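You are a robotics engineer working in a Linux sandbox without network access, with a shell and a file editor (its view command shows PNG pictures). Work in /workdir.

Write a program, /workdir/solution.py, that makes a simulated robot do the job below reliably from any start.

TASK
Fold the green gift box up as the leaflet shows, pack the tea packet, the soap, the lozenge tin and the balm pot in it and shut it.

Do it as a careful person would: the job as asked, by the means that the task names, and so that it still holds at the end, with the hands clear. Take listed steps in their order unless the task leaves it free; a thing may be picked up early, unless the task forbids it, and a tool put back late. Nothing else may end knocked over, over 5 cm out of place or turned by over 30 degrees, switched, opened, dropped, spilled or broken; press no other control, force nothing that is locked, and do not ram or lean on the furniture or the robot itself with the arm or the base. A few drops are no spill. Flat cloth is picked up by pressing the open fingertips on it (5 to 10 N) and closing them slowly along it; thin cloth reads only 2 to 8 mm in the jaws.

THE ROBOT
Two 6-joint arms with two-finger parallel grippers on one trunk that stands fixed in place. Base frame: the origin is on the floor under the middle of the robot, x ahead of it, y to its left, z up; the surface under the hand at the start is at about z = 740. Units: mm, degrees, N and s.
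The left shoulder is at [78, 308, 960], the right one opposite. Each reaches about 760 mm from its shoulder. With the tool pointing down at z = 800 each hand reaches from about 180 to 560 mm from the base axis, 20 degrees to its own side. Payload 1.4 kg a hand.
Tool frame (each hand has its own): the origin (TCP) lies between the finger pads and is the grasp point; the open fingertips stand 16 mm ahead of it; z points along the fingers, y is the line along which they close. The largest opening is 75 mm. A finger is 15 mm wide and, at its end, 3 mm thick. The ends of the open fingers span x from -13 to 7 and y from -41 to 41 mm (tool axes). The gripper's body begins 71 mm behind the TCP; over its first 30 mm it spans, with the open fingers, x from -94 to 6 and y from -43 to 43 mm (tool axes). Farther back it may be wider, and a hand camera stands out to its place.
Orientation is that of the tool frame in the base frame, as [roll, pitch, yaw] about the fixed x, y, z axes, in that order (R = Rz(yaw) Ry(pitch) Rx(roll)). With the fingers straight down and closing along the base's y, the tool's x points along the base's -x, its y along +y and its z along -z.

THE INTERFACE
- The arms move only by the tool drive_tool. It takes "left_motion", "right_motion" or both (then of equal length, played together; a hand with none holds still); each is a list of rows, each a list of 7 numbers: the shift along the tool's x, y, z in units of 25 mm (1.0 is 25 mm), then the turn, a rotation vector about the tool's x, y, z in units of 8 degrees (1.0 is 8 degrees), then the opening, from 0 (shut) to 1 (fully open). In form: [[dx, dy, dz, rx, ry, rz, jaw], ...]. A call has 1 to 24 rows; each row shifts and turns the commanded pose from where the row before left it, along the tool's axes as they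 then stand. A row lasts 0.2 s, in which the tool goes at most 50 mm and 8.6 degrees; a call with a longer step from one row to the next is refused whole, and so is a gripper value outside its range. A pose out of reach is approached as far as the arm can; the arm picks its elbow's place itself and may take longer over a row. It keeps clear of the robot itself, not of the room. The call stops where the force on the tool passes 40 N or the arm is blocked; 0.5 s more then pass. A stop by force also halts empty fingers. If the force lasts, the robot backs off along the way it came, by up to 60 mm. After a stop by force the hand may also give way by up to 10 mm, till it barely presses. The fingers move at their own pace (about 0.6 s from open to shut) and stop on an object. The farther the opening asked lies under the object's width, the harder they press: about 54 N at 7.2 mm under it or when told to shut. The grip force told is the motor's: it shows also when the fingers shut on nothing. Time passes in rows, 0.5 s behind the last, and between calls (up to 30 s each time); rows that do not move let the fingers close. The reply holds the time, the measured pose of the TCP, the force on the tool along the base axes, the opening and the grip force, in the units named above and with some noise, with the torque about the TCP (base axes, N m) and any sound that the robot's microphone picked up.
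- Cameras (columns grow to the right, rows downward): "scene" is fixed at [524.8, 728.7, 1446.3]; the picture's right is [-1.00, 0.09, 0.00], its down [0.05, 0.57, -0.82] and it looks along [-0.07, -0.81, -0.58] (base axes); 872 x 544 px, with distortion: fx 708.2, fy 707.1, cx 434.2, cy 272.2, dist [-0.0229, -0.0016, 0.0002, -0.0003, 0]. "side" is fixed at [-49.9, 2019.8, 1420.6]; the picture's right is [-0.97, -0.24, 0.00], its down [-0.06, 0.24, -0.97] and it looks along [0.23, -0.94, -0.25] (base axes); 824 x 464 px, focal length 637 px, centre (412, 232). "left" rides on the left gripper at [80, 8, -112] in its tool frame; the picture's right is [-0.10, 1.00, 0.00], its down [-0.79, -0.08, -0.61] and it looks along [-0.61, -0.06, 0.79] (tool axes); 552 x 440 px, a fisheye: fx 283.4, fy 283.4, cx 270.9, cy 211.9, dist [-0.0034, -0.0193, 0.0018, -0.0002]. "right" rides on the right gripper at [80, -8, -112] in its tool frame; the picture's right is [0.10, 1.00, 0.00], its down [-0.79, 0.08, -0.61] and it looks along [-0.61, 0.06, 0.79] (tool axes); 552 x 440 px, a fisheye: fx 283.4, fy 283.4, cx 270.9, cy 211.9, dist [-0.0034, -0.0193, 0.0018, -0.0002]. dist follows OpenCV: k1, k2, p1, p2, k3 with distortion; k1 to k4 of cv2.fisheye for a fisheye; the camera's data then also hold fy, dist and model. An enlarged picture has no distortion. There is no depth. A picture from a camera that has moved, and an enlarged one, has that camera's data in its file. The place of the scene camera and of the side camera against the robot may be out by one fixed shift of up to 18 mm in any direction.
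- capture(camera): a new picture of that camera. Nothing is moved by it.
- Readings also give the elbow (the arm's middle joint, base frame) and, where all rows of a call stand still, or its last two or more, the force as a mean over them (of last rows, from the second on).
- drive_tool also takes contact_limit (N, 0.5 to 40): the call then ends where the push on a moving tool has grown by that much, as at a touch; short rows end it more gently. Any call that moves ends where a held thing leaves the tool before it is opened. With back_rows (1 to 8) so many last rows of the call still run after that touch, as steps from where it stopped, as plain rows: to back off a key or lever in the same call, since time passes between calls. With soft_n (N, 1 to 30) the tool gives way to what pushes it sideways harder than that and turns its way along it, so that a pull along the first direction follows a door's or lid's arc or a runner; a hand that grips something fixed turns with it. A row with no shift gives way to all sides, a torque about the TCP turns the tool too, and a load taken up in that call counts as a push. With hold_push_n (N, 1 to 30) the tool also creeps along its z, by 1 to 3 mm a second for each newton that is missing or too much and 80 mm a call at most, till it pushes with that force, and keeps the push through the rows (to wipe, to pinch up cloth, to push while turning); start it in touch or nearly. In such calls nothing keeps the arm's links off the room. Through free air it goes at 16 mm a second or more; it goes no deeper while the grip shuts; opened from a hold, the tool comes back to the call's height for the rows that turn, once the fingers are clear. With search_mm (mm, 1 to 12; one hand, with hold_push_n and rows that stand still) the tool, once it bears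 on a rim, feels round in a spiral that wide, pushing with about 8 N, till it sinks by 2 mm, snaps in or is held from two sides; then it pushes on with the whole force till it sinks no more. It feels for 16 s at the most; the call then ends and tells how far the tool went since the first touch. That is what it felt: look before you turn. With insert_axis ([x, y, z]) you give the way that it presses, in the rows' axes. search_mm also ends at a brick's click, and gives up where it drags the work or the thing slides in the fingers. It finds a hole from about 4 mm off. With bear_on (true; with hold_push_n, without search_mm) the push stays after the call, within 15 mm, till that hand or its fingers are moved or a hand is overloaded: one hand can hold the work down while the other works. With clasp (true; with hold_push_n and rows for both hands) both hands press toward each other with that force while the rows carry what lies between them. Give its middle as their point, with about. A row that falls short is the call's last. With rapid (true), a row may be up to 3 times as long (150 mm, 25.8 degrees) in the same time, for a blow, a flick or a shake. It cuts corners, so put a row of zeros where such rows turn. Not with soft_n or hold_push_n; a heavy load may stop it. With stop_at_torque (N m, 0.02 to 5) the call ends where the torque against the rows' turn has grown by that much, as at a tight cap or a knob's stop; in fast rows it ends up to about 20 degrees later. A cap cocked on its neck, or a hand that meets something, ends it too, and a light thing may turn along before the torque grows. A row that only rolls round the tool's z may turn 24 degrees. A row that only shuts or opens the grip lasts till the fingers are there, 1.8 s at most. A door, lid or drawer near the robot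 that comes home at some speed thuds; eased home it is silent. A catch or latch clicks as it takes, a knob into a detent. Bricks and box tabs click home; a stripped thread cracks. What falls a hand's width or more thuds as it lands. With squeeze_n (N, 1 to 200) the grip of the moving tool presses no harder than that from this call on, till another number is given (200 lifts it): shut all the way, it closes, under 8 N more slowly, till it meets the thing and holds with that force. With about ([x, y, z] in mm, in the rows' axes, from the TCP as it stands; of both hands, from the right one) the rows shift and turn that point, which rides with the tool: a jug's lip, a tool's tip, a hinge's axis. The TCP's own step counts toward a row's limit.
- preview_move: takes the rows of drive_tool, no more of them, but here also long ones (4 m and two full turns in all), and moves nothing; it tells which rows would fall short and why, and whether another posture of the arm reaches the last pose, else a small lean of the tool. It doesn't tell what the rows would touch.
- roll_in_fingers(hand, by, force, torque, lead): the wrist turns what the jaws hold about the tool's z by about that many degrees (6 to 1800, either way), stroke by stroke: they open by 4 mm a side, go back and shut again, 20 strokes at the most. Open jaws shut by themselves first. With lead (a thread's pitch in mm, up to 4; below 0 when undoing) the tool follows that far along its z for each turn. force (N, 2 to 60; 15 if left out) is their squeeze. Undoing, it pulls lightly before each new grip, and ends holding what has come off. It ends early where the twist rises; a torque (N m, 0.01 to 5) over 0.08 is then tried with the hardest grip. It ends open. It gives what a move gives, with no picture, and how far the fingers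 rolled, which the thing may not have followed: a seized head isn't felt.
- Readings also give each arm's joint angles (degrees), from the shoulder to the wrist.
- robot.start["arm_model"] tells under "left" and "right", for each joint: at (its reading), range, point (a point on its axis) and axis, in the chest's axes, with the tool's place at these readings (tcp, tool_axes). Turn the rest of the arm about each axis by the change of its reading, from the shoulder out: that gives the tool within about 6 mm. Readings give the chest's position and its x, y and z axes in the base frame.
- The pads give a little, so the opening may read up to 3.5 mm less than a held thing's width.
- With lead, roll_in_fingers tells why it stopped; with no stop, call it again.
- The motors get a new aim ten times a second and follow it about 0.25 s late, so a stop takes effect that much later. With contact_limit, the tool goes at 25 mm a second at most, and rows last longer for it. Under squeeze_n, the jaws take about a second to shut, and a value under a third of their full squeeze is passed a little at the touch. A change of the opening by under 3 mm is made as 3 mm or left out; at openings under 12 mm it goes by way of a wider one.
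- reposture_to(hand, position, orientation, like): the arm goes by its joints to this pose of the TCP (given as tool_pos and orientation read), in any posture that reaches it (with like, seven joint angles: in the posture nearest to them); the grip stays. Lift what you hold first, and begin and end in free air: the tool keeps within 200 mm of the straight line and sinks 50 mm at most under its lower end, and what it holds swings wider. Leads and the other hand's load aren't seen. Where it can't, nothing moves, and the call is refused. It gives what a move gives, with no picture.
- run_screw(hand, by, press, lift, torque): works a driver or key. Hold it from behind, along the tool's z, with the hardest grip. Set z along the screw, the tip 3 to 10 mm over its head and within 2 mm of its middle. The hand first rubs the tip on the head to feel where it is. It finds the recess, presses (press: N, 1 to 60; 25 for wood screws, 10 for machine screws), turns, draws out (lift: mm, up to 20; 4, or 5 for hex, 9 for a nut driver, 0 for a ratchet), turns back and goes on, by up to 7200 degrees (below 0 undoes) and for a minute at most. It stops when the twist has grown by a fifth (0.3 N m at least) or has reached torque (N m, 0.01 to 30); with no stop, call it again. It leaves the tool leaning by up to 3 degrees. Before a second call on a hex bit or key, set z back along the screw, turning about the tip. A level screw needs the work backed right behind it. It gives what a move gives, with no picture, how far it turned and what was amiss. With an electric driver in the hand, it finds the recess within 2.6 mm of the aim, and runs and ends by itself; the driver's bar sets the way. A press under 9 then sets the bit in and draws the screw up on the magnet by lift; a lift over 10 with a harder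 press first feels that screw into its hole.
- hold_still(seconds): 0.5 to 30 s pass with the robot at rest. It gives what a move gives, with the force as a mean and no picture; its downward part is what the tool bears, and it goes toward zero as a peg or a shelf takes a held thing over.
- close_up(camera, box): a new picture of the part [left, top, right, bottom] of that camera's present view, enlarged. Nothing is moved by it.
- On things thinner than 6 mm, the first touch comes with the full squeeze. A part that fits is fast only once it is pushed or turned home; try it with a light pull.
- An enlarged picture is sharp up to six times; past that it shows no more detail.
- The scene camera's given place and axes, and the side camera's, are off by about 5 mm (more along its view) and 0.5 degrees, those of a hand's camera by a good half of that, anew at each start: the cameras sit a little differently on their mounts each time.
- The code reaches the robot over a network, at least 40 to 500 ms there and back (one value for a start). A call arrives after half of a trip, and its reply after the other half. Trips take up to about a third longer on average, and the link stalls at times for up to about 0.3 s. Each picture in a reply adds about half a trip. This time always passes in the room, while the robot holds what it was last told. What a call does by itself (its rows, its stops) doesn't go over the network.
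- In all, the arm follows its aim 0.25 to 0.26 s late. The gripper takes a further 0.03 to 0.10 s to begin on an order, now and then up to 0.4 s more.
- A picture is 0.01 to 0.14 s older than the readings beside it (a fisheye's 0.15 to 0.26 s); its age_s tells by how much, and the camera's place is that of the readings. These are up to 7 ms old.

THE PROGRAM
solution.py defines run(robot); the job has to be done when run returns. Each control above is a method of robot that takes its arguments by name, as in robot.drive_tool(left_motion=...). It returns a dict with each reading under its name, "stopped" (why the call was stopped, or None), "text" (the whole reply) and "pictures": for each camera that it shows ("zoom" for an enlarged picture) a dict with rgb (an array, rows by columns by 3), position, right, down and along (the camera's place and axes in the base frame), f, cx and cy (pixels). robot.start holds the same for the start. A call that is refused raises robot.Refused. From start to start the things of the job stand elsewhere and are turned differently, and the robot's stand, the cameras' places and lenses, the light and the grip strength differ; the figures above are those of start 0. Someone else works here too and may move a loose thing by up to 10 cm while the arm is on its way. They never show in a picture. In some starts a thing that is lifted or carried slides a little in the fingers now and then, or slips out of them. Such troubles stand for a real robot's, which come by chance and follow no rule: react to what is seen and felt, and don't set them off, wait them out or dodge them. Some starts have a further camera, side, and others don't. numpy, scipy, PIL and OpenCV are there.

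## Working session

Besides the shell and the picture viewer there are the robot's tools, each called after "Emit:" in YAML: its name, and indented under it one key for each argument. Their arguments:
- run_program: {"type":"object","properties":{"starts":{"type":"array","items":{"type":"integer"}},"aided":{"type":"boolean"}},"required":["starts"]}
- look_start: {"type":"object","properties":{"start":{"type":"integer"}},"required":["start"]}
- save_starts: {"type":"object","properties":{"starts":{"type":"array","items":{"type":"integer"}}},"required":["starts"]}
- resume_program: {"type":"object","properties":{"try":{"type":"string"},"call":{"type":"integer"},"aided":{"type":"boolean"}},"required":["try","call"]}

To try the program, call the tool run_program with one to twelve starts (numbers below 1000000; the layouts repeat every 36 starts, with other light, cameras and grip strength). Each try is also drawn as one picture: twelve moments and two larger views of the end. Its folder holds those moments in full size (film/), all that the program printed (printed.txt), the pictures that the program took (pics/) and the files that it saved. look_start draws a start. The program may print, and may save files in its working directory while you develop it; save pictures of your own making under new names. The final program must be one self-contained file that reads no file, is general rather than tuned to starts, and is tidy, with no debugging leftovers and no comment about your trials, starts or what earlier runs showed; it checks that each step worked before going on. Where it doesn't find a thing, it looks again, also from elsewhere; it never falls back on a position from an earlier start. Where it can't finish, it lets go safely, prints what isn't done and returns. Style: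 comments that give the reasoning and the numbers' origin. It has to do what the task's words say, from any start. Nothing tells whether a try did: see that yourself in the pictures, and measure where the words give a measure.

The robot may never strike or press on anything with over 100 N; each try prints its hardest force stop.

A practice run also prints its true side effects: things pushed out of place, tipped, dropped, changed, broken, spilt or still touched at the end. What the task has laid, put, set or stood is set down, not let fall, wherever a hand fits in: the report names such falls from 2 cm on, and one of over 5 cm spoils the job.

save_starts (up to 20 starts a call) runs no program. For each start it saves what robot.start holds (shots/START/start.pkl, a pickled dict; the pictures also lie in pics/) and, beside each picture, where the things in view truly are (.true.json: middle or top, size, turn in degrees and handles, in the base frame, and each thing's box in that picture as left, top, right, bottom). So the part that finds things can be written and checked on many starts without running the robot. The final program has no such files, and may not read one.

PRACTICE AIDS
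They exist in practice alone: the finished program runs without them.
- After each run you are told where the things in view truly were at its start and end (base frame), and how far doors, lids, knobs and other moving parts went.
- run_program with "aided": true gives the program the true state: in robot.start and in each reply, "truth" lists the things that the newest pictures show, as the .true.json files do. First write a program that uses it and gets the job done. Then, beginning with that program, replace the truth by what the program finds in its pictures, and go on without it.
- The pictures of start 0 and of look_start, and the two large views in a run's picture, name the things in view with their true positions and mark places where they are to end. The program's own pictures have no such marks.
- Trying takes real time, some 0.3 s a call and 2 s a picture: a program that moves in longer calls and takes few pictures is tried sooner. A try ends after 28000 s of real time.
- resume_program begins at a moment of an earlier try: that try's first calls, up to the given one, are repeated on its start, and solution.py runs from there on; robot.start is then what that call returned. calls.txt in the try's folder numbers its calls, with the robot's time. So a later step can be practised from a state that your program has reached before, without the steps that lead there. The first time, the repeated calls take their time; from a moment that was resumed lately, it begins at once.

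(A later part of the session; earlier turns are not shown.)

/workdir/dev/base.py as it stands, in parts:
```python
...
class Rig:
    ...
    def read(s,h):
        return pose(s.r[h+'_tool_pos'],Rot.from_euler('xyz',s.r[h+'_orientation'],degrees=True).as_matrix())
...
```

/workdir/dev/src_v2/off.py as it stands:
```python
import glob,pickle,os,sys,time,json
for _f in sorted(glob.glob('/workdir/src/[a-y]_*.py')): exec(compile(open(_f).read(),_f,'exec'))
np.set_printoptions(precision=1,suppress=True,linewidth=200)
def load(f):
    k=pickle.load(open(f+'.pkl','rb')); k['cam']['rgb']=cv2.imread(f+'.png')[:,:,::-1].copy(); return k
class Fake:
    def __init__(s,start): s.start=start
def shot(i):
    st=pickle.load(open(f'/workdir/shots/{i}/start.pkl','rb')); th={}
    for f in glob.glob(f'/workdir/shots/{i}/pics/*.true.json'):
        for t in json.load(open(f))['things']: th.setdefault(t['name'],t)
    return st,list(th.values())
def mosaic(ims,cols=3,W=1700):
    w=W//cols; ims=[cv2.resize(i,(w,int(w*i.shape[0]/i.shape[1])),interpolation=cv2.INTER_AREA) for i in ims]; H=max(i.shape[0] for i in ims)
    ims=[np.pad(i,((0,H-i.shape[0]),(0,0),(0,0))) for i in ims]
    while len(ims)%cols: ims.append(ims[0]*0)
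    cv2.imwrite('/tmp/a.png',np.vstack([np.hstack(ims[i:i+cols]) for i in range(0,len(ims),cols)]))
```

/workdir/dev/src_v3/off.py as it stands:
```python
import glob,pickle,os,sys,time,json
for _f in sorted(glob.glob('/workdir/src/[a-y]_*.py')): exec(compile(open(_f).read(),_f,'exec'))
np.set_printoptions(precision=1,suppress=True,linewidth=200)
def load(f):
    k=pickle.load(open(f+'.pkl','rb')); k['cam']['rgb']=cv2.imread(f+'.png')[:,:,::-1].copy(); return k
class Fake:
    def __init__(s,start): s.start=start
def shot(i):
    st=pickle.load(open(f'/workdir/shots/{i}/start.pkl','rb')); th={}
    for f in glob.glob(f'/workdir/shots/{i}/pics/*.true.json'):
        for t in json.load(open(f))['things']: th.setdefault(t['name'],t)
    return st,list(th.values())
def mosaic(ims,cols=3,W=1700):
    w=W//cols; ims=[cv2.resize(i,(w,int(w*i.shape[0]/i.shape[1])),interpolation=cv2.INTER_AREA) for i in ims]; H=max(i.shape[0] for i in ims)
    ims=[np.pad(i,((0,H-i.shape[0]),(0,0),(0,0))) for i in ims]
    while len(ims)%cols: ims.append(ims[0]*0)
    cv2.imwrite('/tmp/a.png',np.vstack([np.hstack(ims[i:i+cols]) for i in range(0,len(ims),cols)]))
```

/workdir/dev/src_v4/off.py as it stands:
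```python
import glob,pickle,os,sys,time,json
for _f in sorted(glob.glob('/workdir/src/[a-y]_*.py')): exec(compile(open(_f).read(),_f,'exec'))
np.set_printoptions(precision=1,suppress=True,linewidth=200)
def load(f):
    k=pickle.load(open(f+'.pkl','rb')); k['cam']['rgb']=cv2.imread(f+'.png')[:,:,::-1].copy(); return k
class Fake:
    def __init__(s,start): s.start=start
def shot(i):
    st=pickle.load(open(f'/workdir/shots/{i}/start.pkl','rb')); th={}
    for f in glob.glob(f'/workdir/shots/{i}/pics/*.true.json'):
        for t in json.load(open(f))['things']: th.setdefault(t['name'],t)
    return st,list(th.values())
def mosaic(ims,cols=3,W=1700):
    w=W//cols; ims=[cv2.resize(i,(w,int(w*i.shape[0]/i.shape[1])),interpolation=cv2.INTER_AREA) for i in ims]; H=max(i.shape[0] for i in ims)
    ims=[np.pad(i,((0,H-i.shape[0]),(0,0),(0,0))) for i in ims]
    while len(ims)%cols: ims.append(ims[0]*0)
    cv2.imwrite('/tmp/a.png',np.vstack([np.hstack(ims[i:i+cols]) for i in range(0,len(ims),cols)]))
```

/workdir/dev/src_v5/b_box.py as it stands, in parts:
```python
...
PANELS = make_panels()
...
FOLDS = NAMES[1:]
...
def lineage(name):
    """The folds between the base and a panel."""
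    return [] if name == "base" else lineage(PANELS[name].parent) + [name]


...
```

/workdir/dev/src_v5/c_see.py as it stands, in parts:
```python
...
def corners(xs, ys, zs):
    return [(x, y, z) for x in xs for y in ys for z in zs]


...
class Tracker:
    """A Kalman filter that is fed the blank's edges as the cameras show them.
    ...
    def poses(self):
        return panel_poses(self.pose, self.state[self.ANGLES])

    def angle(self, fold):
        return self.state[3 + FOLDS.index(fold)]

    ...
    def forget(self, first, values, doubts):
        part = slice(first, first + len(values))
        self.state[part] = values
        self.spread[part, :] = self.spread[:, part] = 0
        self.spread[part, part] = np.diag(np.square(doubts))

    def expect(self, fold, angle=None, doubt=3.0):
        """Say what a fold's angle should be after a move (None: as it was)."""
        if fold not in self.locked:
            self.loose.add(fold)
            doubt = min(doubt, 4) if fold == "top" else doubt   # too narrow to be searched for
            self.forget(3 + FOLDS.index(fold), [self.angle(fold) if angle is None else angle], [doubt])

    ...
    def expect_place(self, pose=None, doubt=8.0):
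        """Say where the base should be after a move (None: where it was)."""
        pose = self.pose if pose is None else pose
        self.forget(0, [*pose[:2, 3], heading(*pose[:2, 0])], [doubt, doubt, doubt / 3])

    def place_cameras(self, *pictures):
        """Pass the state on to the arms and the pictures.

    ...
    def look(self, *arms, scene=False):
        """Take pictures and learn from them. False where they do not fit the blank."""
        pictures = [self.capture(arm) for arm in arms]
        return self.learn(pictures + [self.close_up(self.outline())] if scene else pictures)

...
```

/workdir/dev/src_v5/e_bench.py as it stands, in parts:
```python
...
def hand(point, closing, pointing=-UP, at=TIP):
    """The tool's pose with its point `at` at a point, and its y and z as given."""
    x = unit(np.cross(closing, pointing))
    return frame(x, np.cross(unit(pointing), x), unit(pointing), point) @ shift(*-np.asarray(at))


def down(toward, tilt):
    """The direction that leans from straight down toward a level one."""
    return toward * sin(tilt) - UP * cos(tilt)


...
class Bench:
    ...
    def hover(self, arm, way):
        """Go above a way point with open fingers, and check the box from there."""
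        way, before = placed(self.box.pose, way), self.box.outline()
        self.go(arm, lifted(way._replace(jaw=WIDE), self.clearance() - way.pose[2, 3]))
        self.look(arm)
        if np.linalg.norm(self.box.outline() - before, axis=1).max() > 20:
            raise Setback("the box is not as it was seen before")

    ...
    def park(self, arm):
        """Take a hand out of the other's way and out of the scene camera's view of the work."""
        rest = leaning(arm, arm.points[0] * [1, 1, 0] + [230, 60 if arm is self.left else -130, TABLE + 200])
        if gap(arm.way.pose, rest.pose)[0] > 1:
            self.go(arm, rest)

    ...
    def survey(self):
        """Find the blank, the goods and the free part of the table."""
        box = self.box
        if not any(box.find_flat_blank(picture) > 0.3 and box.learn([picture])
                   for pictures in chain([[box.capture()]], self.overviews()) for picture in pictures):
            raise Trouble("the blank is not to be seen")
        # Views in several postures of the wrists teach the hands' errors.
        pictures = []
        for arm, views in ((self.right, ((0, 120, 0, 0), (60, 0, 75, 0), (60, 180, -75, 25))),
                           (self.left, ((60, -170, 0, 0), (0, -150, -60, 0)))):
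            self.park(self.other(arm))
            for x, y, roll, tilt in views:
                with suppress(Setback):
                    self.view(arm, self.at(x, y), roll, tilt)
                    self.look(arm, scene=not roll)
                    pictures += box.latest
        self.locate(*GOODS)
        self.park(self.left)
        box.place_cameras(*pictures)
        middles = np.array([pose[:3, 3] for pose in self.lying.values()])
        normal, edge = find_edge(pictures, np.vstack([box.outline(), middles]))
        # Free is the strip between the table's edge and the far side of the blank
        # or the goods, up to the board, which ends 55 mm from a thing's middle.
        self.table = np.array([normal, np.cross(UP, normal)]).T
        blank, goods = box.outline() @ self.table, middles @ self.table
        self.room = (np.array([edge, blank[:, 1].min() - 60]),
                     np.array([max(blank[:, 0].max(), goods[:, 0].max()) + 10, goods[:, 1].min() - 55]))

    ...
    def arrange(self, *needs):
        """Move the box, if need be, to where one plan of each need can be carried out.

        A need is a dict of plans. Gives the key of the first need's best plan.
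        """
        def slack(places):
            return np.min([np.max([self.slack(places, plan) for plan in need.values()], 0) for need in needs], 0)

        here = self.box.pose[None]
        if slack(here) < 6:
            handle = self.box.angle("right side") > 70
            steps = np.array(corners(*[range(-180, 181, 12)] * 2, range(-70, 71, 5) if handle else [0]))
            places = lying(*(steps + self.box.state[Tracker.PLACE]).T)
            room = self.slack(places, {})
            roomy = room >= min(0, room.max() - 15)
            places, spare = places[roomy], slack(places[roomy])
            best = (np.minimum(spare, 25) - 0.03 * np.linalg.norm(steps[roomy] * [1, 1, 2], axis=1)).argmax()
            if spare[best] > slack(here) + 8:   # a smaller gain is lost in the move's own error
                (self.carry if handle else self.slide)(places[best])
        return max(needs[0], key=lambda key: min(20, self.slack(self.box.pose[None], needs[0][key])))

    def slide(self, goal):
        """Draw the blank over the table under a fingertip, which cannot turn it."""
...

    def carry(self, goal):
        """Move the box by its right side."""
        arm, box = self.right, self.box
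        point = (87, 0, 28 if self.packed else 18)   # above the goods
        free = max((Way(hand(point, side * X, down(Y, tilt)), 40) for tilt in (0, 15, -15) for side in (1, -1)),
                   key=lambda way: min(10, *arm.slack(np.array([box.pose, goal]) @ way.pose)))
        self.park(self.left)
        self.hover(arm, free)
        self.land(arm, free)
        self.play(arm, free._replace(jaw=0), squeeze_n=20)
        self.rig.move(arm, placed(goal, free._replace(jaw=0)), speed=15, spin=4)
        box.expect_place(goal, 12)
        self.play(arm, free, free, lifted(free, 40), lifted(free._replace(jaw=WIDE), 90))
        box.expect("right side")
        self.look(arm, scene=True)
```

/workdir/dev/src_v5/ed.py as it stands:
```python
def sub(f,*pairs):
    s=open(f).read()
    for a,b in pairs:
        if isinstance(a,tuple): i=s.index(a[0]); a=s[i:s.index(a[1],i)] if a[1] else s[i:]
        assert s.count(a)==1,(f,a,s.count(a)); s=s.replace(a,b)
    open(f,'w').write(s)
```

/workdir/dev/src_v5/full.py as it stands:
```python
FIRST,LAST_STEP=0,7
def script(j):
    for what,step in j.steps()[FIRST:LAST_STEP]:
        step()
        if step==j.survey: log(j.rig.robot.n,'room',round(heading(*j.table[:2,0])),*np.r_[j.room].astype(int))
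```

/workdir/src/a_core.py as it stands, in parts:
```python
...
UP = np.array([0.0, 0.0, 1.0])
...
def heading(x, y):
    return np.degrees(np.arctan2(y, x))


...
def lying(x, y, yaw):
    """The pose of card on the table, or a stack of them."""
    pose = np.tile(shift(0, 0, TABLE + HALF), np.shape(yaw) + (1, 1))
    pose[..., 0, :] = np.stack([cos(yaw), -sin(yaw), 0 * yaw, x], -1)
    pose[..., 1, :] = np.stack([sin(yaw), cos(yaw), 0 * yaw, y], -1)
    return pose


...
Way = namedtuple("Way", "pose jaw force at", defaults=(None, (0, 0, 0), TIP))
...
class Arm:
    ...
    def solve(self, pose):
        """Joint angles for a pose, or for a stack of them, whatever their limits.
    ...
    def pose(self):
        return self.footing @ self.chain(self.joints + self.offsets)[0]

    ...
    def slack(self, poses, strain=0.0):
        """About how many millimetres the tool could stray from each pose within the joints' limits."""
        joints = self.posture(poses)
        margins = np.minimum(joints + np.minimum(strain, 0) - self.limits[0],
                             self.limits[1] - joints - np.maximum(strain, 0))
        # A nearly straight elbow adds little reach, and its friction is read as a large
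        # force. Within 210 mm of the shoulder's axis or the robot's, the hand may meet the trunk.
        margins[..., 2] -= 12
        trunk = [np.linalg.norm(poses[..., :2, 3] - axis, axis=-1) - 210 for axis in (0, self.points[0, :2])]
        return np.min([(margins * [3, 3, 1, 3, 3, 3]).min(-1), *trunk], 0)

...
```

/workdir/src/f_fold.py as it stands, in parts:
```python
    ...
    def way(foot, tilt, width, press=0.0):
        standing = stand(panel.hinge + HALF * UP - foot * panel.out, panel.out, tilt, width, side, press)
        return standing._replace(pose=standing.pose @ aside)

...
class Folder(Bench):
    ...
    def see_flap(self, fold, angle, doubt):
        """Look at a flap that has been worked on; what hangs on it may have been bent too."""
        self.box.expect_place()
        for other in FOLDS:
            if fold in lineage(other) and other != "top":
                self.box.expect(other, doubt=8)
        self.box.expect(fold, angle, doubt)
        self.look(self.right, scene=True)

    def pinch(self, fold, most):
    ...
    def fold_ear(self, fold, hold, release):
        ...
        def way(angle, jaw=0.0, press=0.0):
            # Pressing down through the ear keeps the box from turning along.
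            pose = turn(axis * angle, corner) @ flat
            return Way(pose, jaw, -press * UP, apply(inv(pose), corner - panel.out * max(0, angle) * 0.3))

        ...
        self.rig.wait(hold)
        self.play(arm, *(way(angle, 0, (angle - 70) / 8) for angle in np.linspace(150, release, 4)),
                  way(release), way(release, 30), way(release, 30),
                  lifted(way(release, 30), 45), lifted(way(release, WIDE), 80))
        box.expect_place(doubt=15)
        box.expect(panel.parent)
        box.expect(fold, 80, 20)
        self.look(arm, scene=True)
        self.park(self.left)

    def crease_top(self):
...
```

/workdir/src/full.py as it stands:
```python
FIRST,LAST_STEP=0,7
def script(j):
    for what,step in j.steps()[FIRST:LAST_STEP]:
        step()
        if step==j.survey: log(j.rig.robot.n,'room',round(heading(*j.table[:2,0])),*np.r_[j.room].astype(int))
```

View /tmp/a.png

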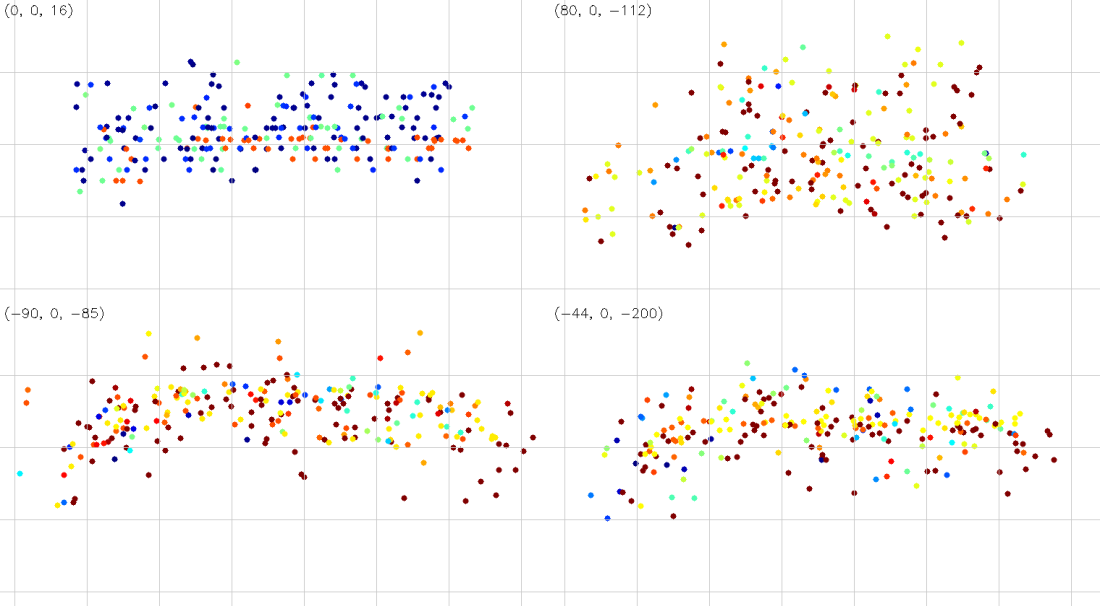

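```bash
cd /workdir/src && sed -i '/^from scipy.optimize import minimize/,$d' t11.py && cat >> t11.py <<'E'
def model(p,P):
    pts=p[4:].reshape(-1,3); w=np.einsum('nij,kj->nki',P[:,:3,:3],np.c_[pts[:,0],0*pts[:,0],pts[:,1]])+P[:,None,:3,3]
    return (np.linalg.norm(np.maximum(0,np.abs(w)-p[:3]),axis=2)-pts[:,2]).min(1)
for p0 in ([-44,-150,100],[-44,-150,100,90,-112,20],[-44,-80,100,-44,-200,100,90,-112,20]):
  best=None
  for z in (780,850,1100):
    f=least_squares(model,[110,380,z,0]+p0,args=(B,),loss='soft_l1',f_scale=8)
    if best is None or f.cost<best.cost: best=f
  print(best.x,np.percentile(best.fun,[0,5,25,50,75,95,100]))
for b,r in sorted(zip(B,best.fun),key=lambda x:-x[1])[:6]: print(b[:3,3],b[:3,2],b[:3,0],arm.solve(b),round(r))
E
python3 t11.py
```

```text
238 {'joint 6 at its end (1 True': 11, 'none': 11}
old slack at boundary [-114.3  -62.7   -8.3   26.2   57.8]
[      277.9     57858.7       955.6 -26841925.         -5.2       -98.3         0. ] [-0. -0. -0. -0. -0. -0. -0.]
[ 248.9  488.3 1105.2  -38.5  -45.5  -73.6   -0.    30.3  -92.1    0. ] [-0. -0. -0. -0. -0.  0.  0.]
[  252.6   501.5   919.7 -1613.9   -35.9   -55.5     0.   -344.3   618.5  -464.5    15.2  -102.6     0. ] [-0. -0. -0. -0. -0. -0. -0.]
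[ 206.9 -269.3  852.5] [ 0.1  0.5 -0.9] [-0.3  0.8  0.5] [-30.7  -2.3 150.2  45.2  62.8  40.5] 0
[ 205.5 -282.7  856. ] [ 0.  0. -1.] [ 0.5 -0.9  0. ] [ 24.1 -25.8 153.2  52.5  90.  -94.8] 0
[ 248.6 -356.8  852.4] [ 0.2  0.5 -0.9] [0.3 0.8 0.5] [-49.   10.1 137.5  48.9  64.6  57.8] 0
[ 239.6 -369.8  775.5] [-0.2  0.1 -1. ] [ 0.4  0.9 -0. ] [-31.8  18.6 138.2  37.9  92.9  83.6] 0
[ 276.8 -316.7  755. ] [ 0.3 -0.1 -1. ] [ 0.4 -0.9  0.2] [  11.6    9.7  165.7   -9.2   96.  -102.4] 0
[201.4 -41.5 854.7] [ 0.5 -0.1 -0.9] [-0.7 -0.7 -0.3] [ 73.4  18.  115.6  45.4 120.   34. ] 0
```

```bash
cd /workdir/src && sed -i '/^def model/,$d' t11.py && cat >> t11.py <<'E'
def model(p,P):
    pts=p[3:].reshape(-1,3); w=np.einsum('nij,kj->nki',P[:,:3,:3],np.c_[pts[:,0],0*pts[:,0],pts[:,1]])+P[:,None,:3,3]
    return (np.linalg.norm(np.maximum(0,np.abs(w)-[60,p[1],p[2]]),axis=2)-pts[:,2]).min(1)
rng=np.random.default_rng(0)
for n in (1,2,3):
  best=None
  for _ in range(25):
    f=least_squares(model,np.r_[0,330,rng.uniform(750,950),np.c_[rng.uniform(-90,90,n),rng.uniform(-200,0,n),rng.uniform(100,180,n)].ravel()],args=(B,),loss='soft_l1',f_scale=8)
    if best is None or f.cost<best.cost: best=f
  print(best.x[1:],np.percentile(best.fun,[0,5,25,50,75,95,100]))
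for b,r in sorted(zip(B,best.fun),key=lambda x:-x[1])[:4]: print(b[:3,3],b[:3,2],b[:3,0],arm.solve(b),round(r))
E
python3 t11.py
```

```text
238 {'joint 6 at its end (1 True': 11, 'none': 11}
old slack at boundary [-114.3  -62.7   -8.3   26.2   57.8]
[373.5 840.6 -36.5 -75.3 174.9] [-47.3 -19.3  -7.7  -0.3   8.1  37.   82.6]
[ 373.2  837.   329.5 -114.3    1.2  -39.6  -65.6  174. ] [-43.5 -21.5  -6.3  -0.4   6.2  21.1  51.4]
[ 372.3  823.7  101.7 -171.7  108.4  -26.6  -22.6  156.7  -44.2  -72.5  175.3] [-45.2 -19.1  -5.6  -0.2   6.4  16.6  35.4]
[ 225.  -315.1  816. ] [ 0.  0. -1.] [-1.   0.1  0. ] [ -4.9   0.3 145.2  34.6  90.   -1.1] 35
[ 224.8 -310.5  816. ] [ 0.  0. -1.] [-0.9  0.3  0. ] [ -6.7  -0.1 145.5  34.6  90.   11.6] 34
[ 224.8 -335.6  816. ] [ 0.  0. -1.] [-0.9  0.3  0. ] [-13.7   0.8 144.6  34.6  90.    6. ] 34
[ 209.7 -212.1  853. ] [ 0.   0.6 -0.8] [-0.9 -0.3 -0.2] [ -2.1  -5.5 148.1  38.7  50.  -23.6] 25
```

```bash
cd /workdir/src && python3 - <<'E'
from ed import sub
sub('a_core.py',(("        # A nearly straight elbow adds little reach, and","        return np.min([(margins"),'''        margins[..., 2] -= 12   # a nearly straight elbow's friction is read as a large force
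        # What the gripper's body and its camera keep from the beam that bears the
        # shoulders: fitted to the answers of preview_move.
        trunk = [np.linalg.norm(np.maximum(0, np.abs(poses[..., :2, :] @ part) - (60, 373)), axis=-1) - least
                 for part, least in (((-40, 0, -70, 1), 183), ((60, 0, -70, 1), 125))]
'''))
sub('c_see.py',('''        self.forget(0, [*pose[:2, 3], heading(*pose[:2, 0])], [doubt, doubt, doubt / 3])
''','''        self.forget(0, [*pose[:2, 3], heading(*pose[:2, 0])], [doubt, doubt, doubt / 3])
        for fold in self.loose - self.locked - {"top"}:   # any touch may bend a standing flap a little
            self.spread[(3 + FOLDS.index(fold),) * 2] += 4
'''))
sub('e_bench.py',("self.look(arm, scene=not roll)","self.look(arm, scene=bool(roll))   # a hand's first view may be 40 mm off the scene's"),
(("            handle = self.box.angle(\"right side\") > 70","        return max(needs[0]"),'''            grips = [way for way in self.handles() if self.right.slack(here @ way.pose) > 0]
            steps = np.array(corners(*[range(-180, 181, 12)] * 2, range(-70, 71, 5) if grips else [0]))
            places = lying(*(steps + self.box.state[Tracker.PLACE]).T)
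            room = self.slack(places, {})
            roomy = room >= min(0, room.max() - 15)
            places, spare = places[roomy], slack(places[roomy])
            if grips:
                spare = np.minimum(spare, np.max([self.right.slack(places @ way.pose) + 15 for way in grips], 0))
            best = (np.minimum(spare, 25) - 0.03 * np.linalg.norm(steps[roomy] * [1, 1, 2], axis=1)).argmax()
            if spare[best] > slack(here) + 8:   # a smaller gain is lost in the move's own error
                self.carry(places[best], grips) if grips else self.slide(places[best])
'''),
(("    def carry(self, goal):","        self.park(self.left)\n        self.hover(arm, free)"),'''    def handles(self):
        """Ways for the open hand to stand astride a raised side, the nearer side first."""
        height = 28 if self.packed else 18   # above the goods
        return [Way(hand(PANELS[fold].hinge + height * UP, side * X, down(Y, tilt)), 40)
                for fold in ("right side", "left side") if self.box.angle(fold) > 70
                for tilt in (0, 15, -15) for side in (1, -1)]

    def carry(self, goal, grips):
        """Move the box by one of its sides."""
        arm, box = self.right, self.box
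        free = max(grips, key=lambda way: min(10, *arm.slack(np.array([box.pose, goal]) @ way.pose)))
'''),("        box.expect(\"right side\")\n",""))
sub('f_fold.py',('''            if fold in lineage(other) and other != "top":
                self.box.expect(other, doubt=8)
''','''            if fold in lineage(other) and other != "top":
                self.box.expect(other, doubt=8)
            elif "front" in lineage(fold) and "side" in other:   # the hand may have brushed them
                self.box.expect(other, doubt=5)
'''))
s=open('lg').read().replace("v=w[1][0]+(m[1] if m else '=')","v=w[1][0]+(m[1] if m else '=')+''.join(f'({o})' for o in re.findall(r'\\b[rl]s:\\d+',l) if o[:2]!=w[2])"); open('lg','w').write(s)
E
sed -i '/^def model/,$d' t11.py; python3 t11.py; cat t7.py; time python3 t7.py 20 32 1 2>&1 | cut -c1-900
```

```text
238 {'joint 6 at its end (1 True': 11, 'none': 11}
old slack at boundary [-84.5 -57.1 -16.6   2.4  29.6]
# plan-only walk through all steps on the saved starts
from off import *
class Stop(Exception): pass
_arr=Bench.arrange
def arrange(self,*needs):
    t=time.time(); self.moved=''; k=_arr(self,*needs); s=self.slack(self.box.pose[None],needs[0][k])[0]
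    raise Stop(f'{s:.0f}{self.moved}'+(f'{k[0].name[0]}{k[1]}' if isinstance(k,tuple) else ''))
Bench.arrange=arrange
def mv(self,goal): self.box.expect_place(goal); self.moved='>(%d,%d,%d)'%tuple(self.box.state[:3]%[1e9,-1e9,360])
Bench.slide=Bench.carry=mv
for n in('park','view','look'): setattr(Bench,n,lambda *a,**k:None)
for i in map(int,sys.argv[1:]):
    st,th=shot(i); j=Job(Fake(st)); j.box.capture=lambda arm=None:j.box.prepare(st['pictures']['scene']); j.box.latest=[]; T={t['name']:t for t in th}
    j.locate=lambda *g:j.lying.update({x.name:shift(*T[x.name]['centre'][:2],BOARD)@turn(UP*T[x.name]['yaw']) for x in g})
    j.survey(); out=[]; t0=time.time()
    def do(tag,f,*a,**ang):
        try: f(*a)
        except Stop as e: out.append(f'{tag}:{e}')
        for k,v in ang.items(): j.box.expect(k.replace('_',' '),v)
    for s in('right','left'): do(s[0]+'s',j.pinch,s+' side',135,**{s+'_side':60}); do('f',j.flatten,s+' side',24,**{s+'_side':84})
    for e in('right front','left front','right back','left back'): do('ear',j.fold_ear,e+' ear',1,90,**{e+' ear':88})
    do('inn',j.pinch,'inner',100,inner=45,top=10); do('top',j.crease_top,top=50); do('fro',j.pinch,'front',90,front=45); do('roll',j.roll_front,**TRAY); do('tab',j.press_tabs)
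    for s in('right','left'): do(s[0]+'w',j.pinch,s+' wing',135,**{s+'_wing':60}); do('f',j.flatten,s+' wing',4,**{s+'_wing':98})
    do('tuc',j.pinch,'tuck',110,tuck=55); do('tip',j.crease_back,back=32)
    for g in GOODS: do(g.name[0],j.pack,g); del j.lying[g.name]
    do('shut',j.shut_lid)
    print(i,np.round(np.r_[j.room]),*[o for o in out if '>' in o or int(re.search(r':(-?\d+)',o)[1])<6 or o[1]==':' and o[0]!='f'],f'{time.time()-t0:.0f}s',flush=True)
Traceback (most recent call last):
  File "/workdir/src/t7.py", line 21, in <module>
    for e in('right front','left front','right back','left back'): do('ear',j.fold_ear,e+' ear',1,90,**{e+' ear':88})
                                                                   ~~^^^^^^^^^^^^^^^^^^^^^^^^^^^^^^^^^^^^^^^^^^^^^^^^
  File "/workdir/src/t7.py", line 17, in do
    try: f(*a)
         ~^^^^
  File "/workdir/src/f_fold.py", line 151, in fold_ear
    arm = self.arrange({arm: {arm: keys} for arm in (self.right, self.left)})
  File "/workdir/src/t7.py", line 6, in arrange
    t=time.time(); self.moved=''; k=_arr(self,*needs); s=self.slack(self.box.pose[None],needs[0][k])[0]
                                    ~~~~^^^^^^^^^^^^^
  File "/workdir/src/e_bench.py", line 231, in arrange
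    self.carry(places[best], grips) if grips else self.slide(places[best])
    ~~~~~~~~~~^^^^^^^^^^^^^^^^^^^^^
TypeError: mv() takes 2 positional arguments but 3 were given
real	0m1.285s
user	0m1.427s
sys	0m0.168s
```

```bash
cd /workdir/src && sed -i 's/def mv(self,goal):/def mv(self,goal,*a):/' t7.py; time python3 t7.py 20 32 1 2>&1 | cut -c1-700; ./mk full.py
```

```text
20 [ 119. -573.  445.   51.] rs:-47>(293,-167,181) f:-17 ls:15>(269,-167,181) ear:3>(317,-191,171) ear:27>(281,-287,176) ear:-11>(305,-335,176) ear:29>(293,-311,171) inn:16>(305,-179,166) rw:-24>(329,-311,166) f:-5 lw:12>(317,-311,166) tuc:28>(305,-239,171) tip:10>(329,-287,176) t:13r8 s:13r22 l:7r22 b:13r15 shut:12>(329,-227,176) 2s
32 [ 111. -246.  490.  363.] ear:20>(216,-112,160) ear:-41>(372,-160,130) ear:15>(240,-100,165) inn:25>(264,-88,145) roll:17>(300,-40,160) tab:26>(288,-76,155) rw:-1>(456,-112,125) f:18>(420,-136,55) lw:19>(420,-112,120) tuc:13>(420,-100,140) tip:-2>(408,-88,110) t:28>(396,-100,115)l15 s:27l30 l:28l30 b:28r30 shut:12>(324,-28,185) 3s
1 [ 274. -600.  694.    7.] rs:26>(476,-240,197) ls:27>(452,-252,207) ear:26>(416,-252,197) roll:27>(392,-204,182) rw:31>(428,-180,187) t:35>(404,-168,177)r15 s:44r30 l:25l30 b:46r22 4s
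real	0m11.311s
user	0m11.207s
sys	0m0.556s
```

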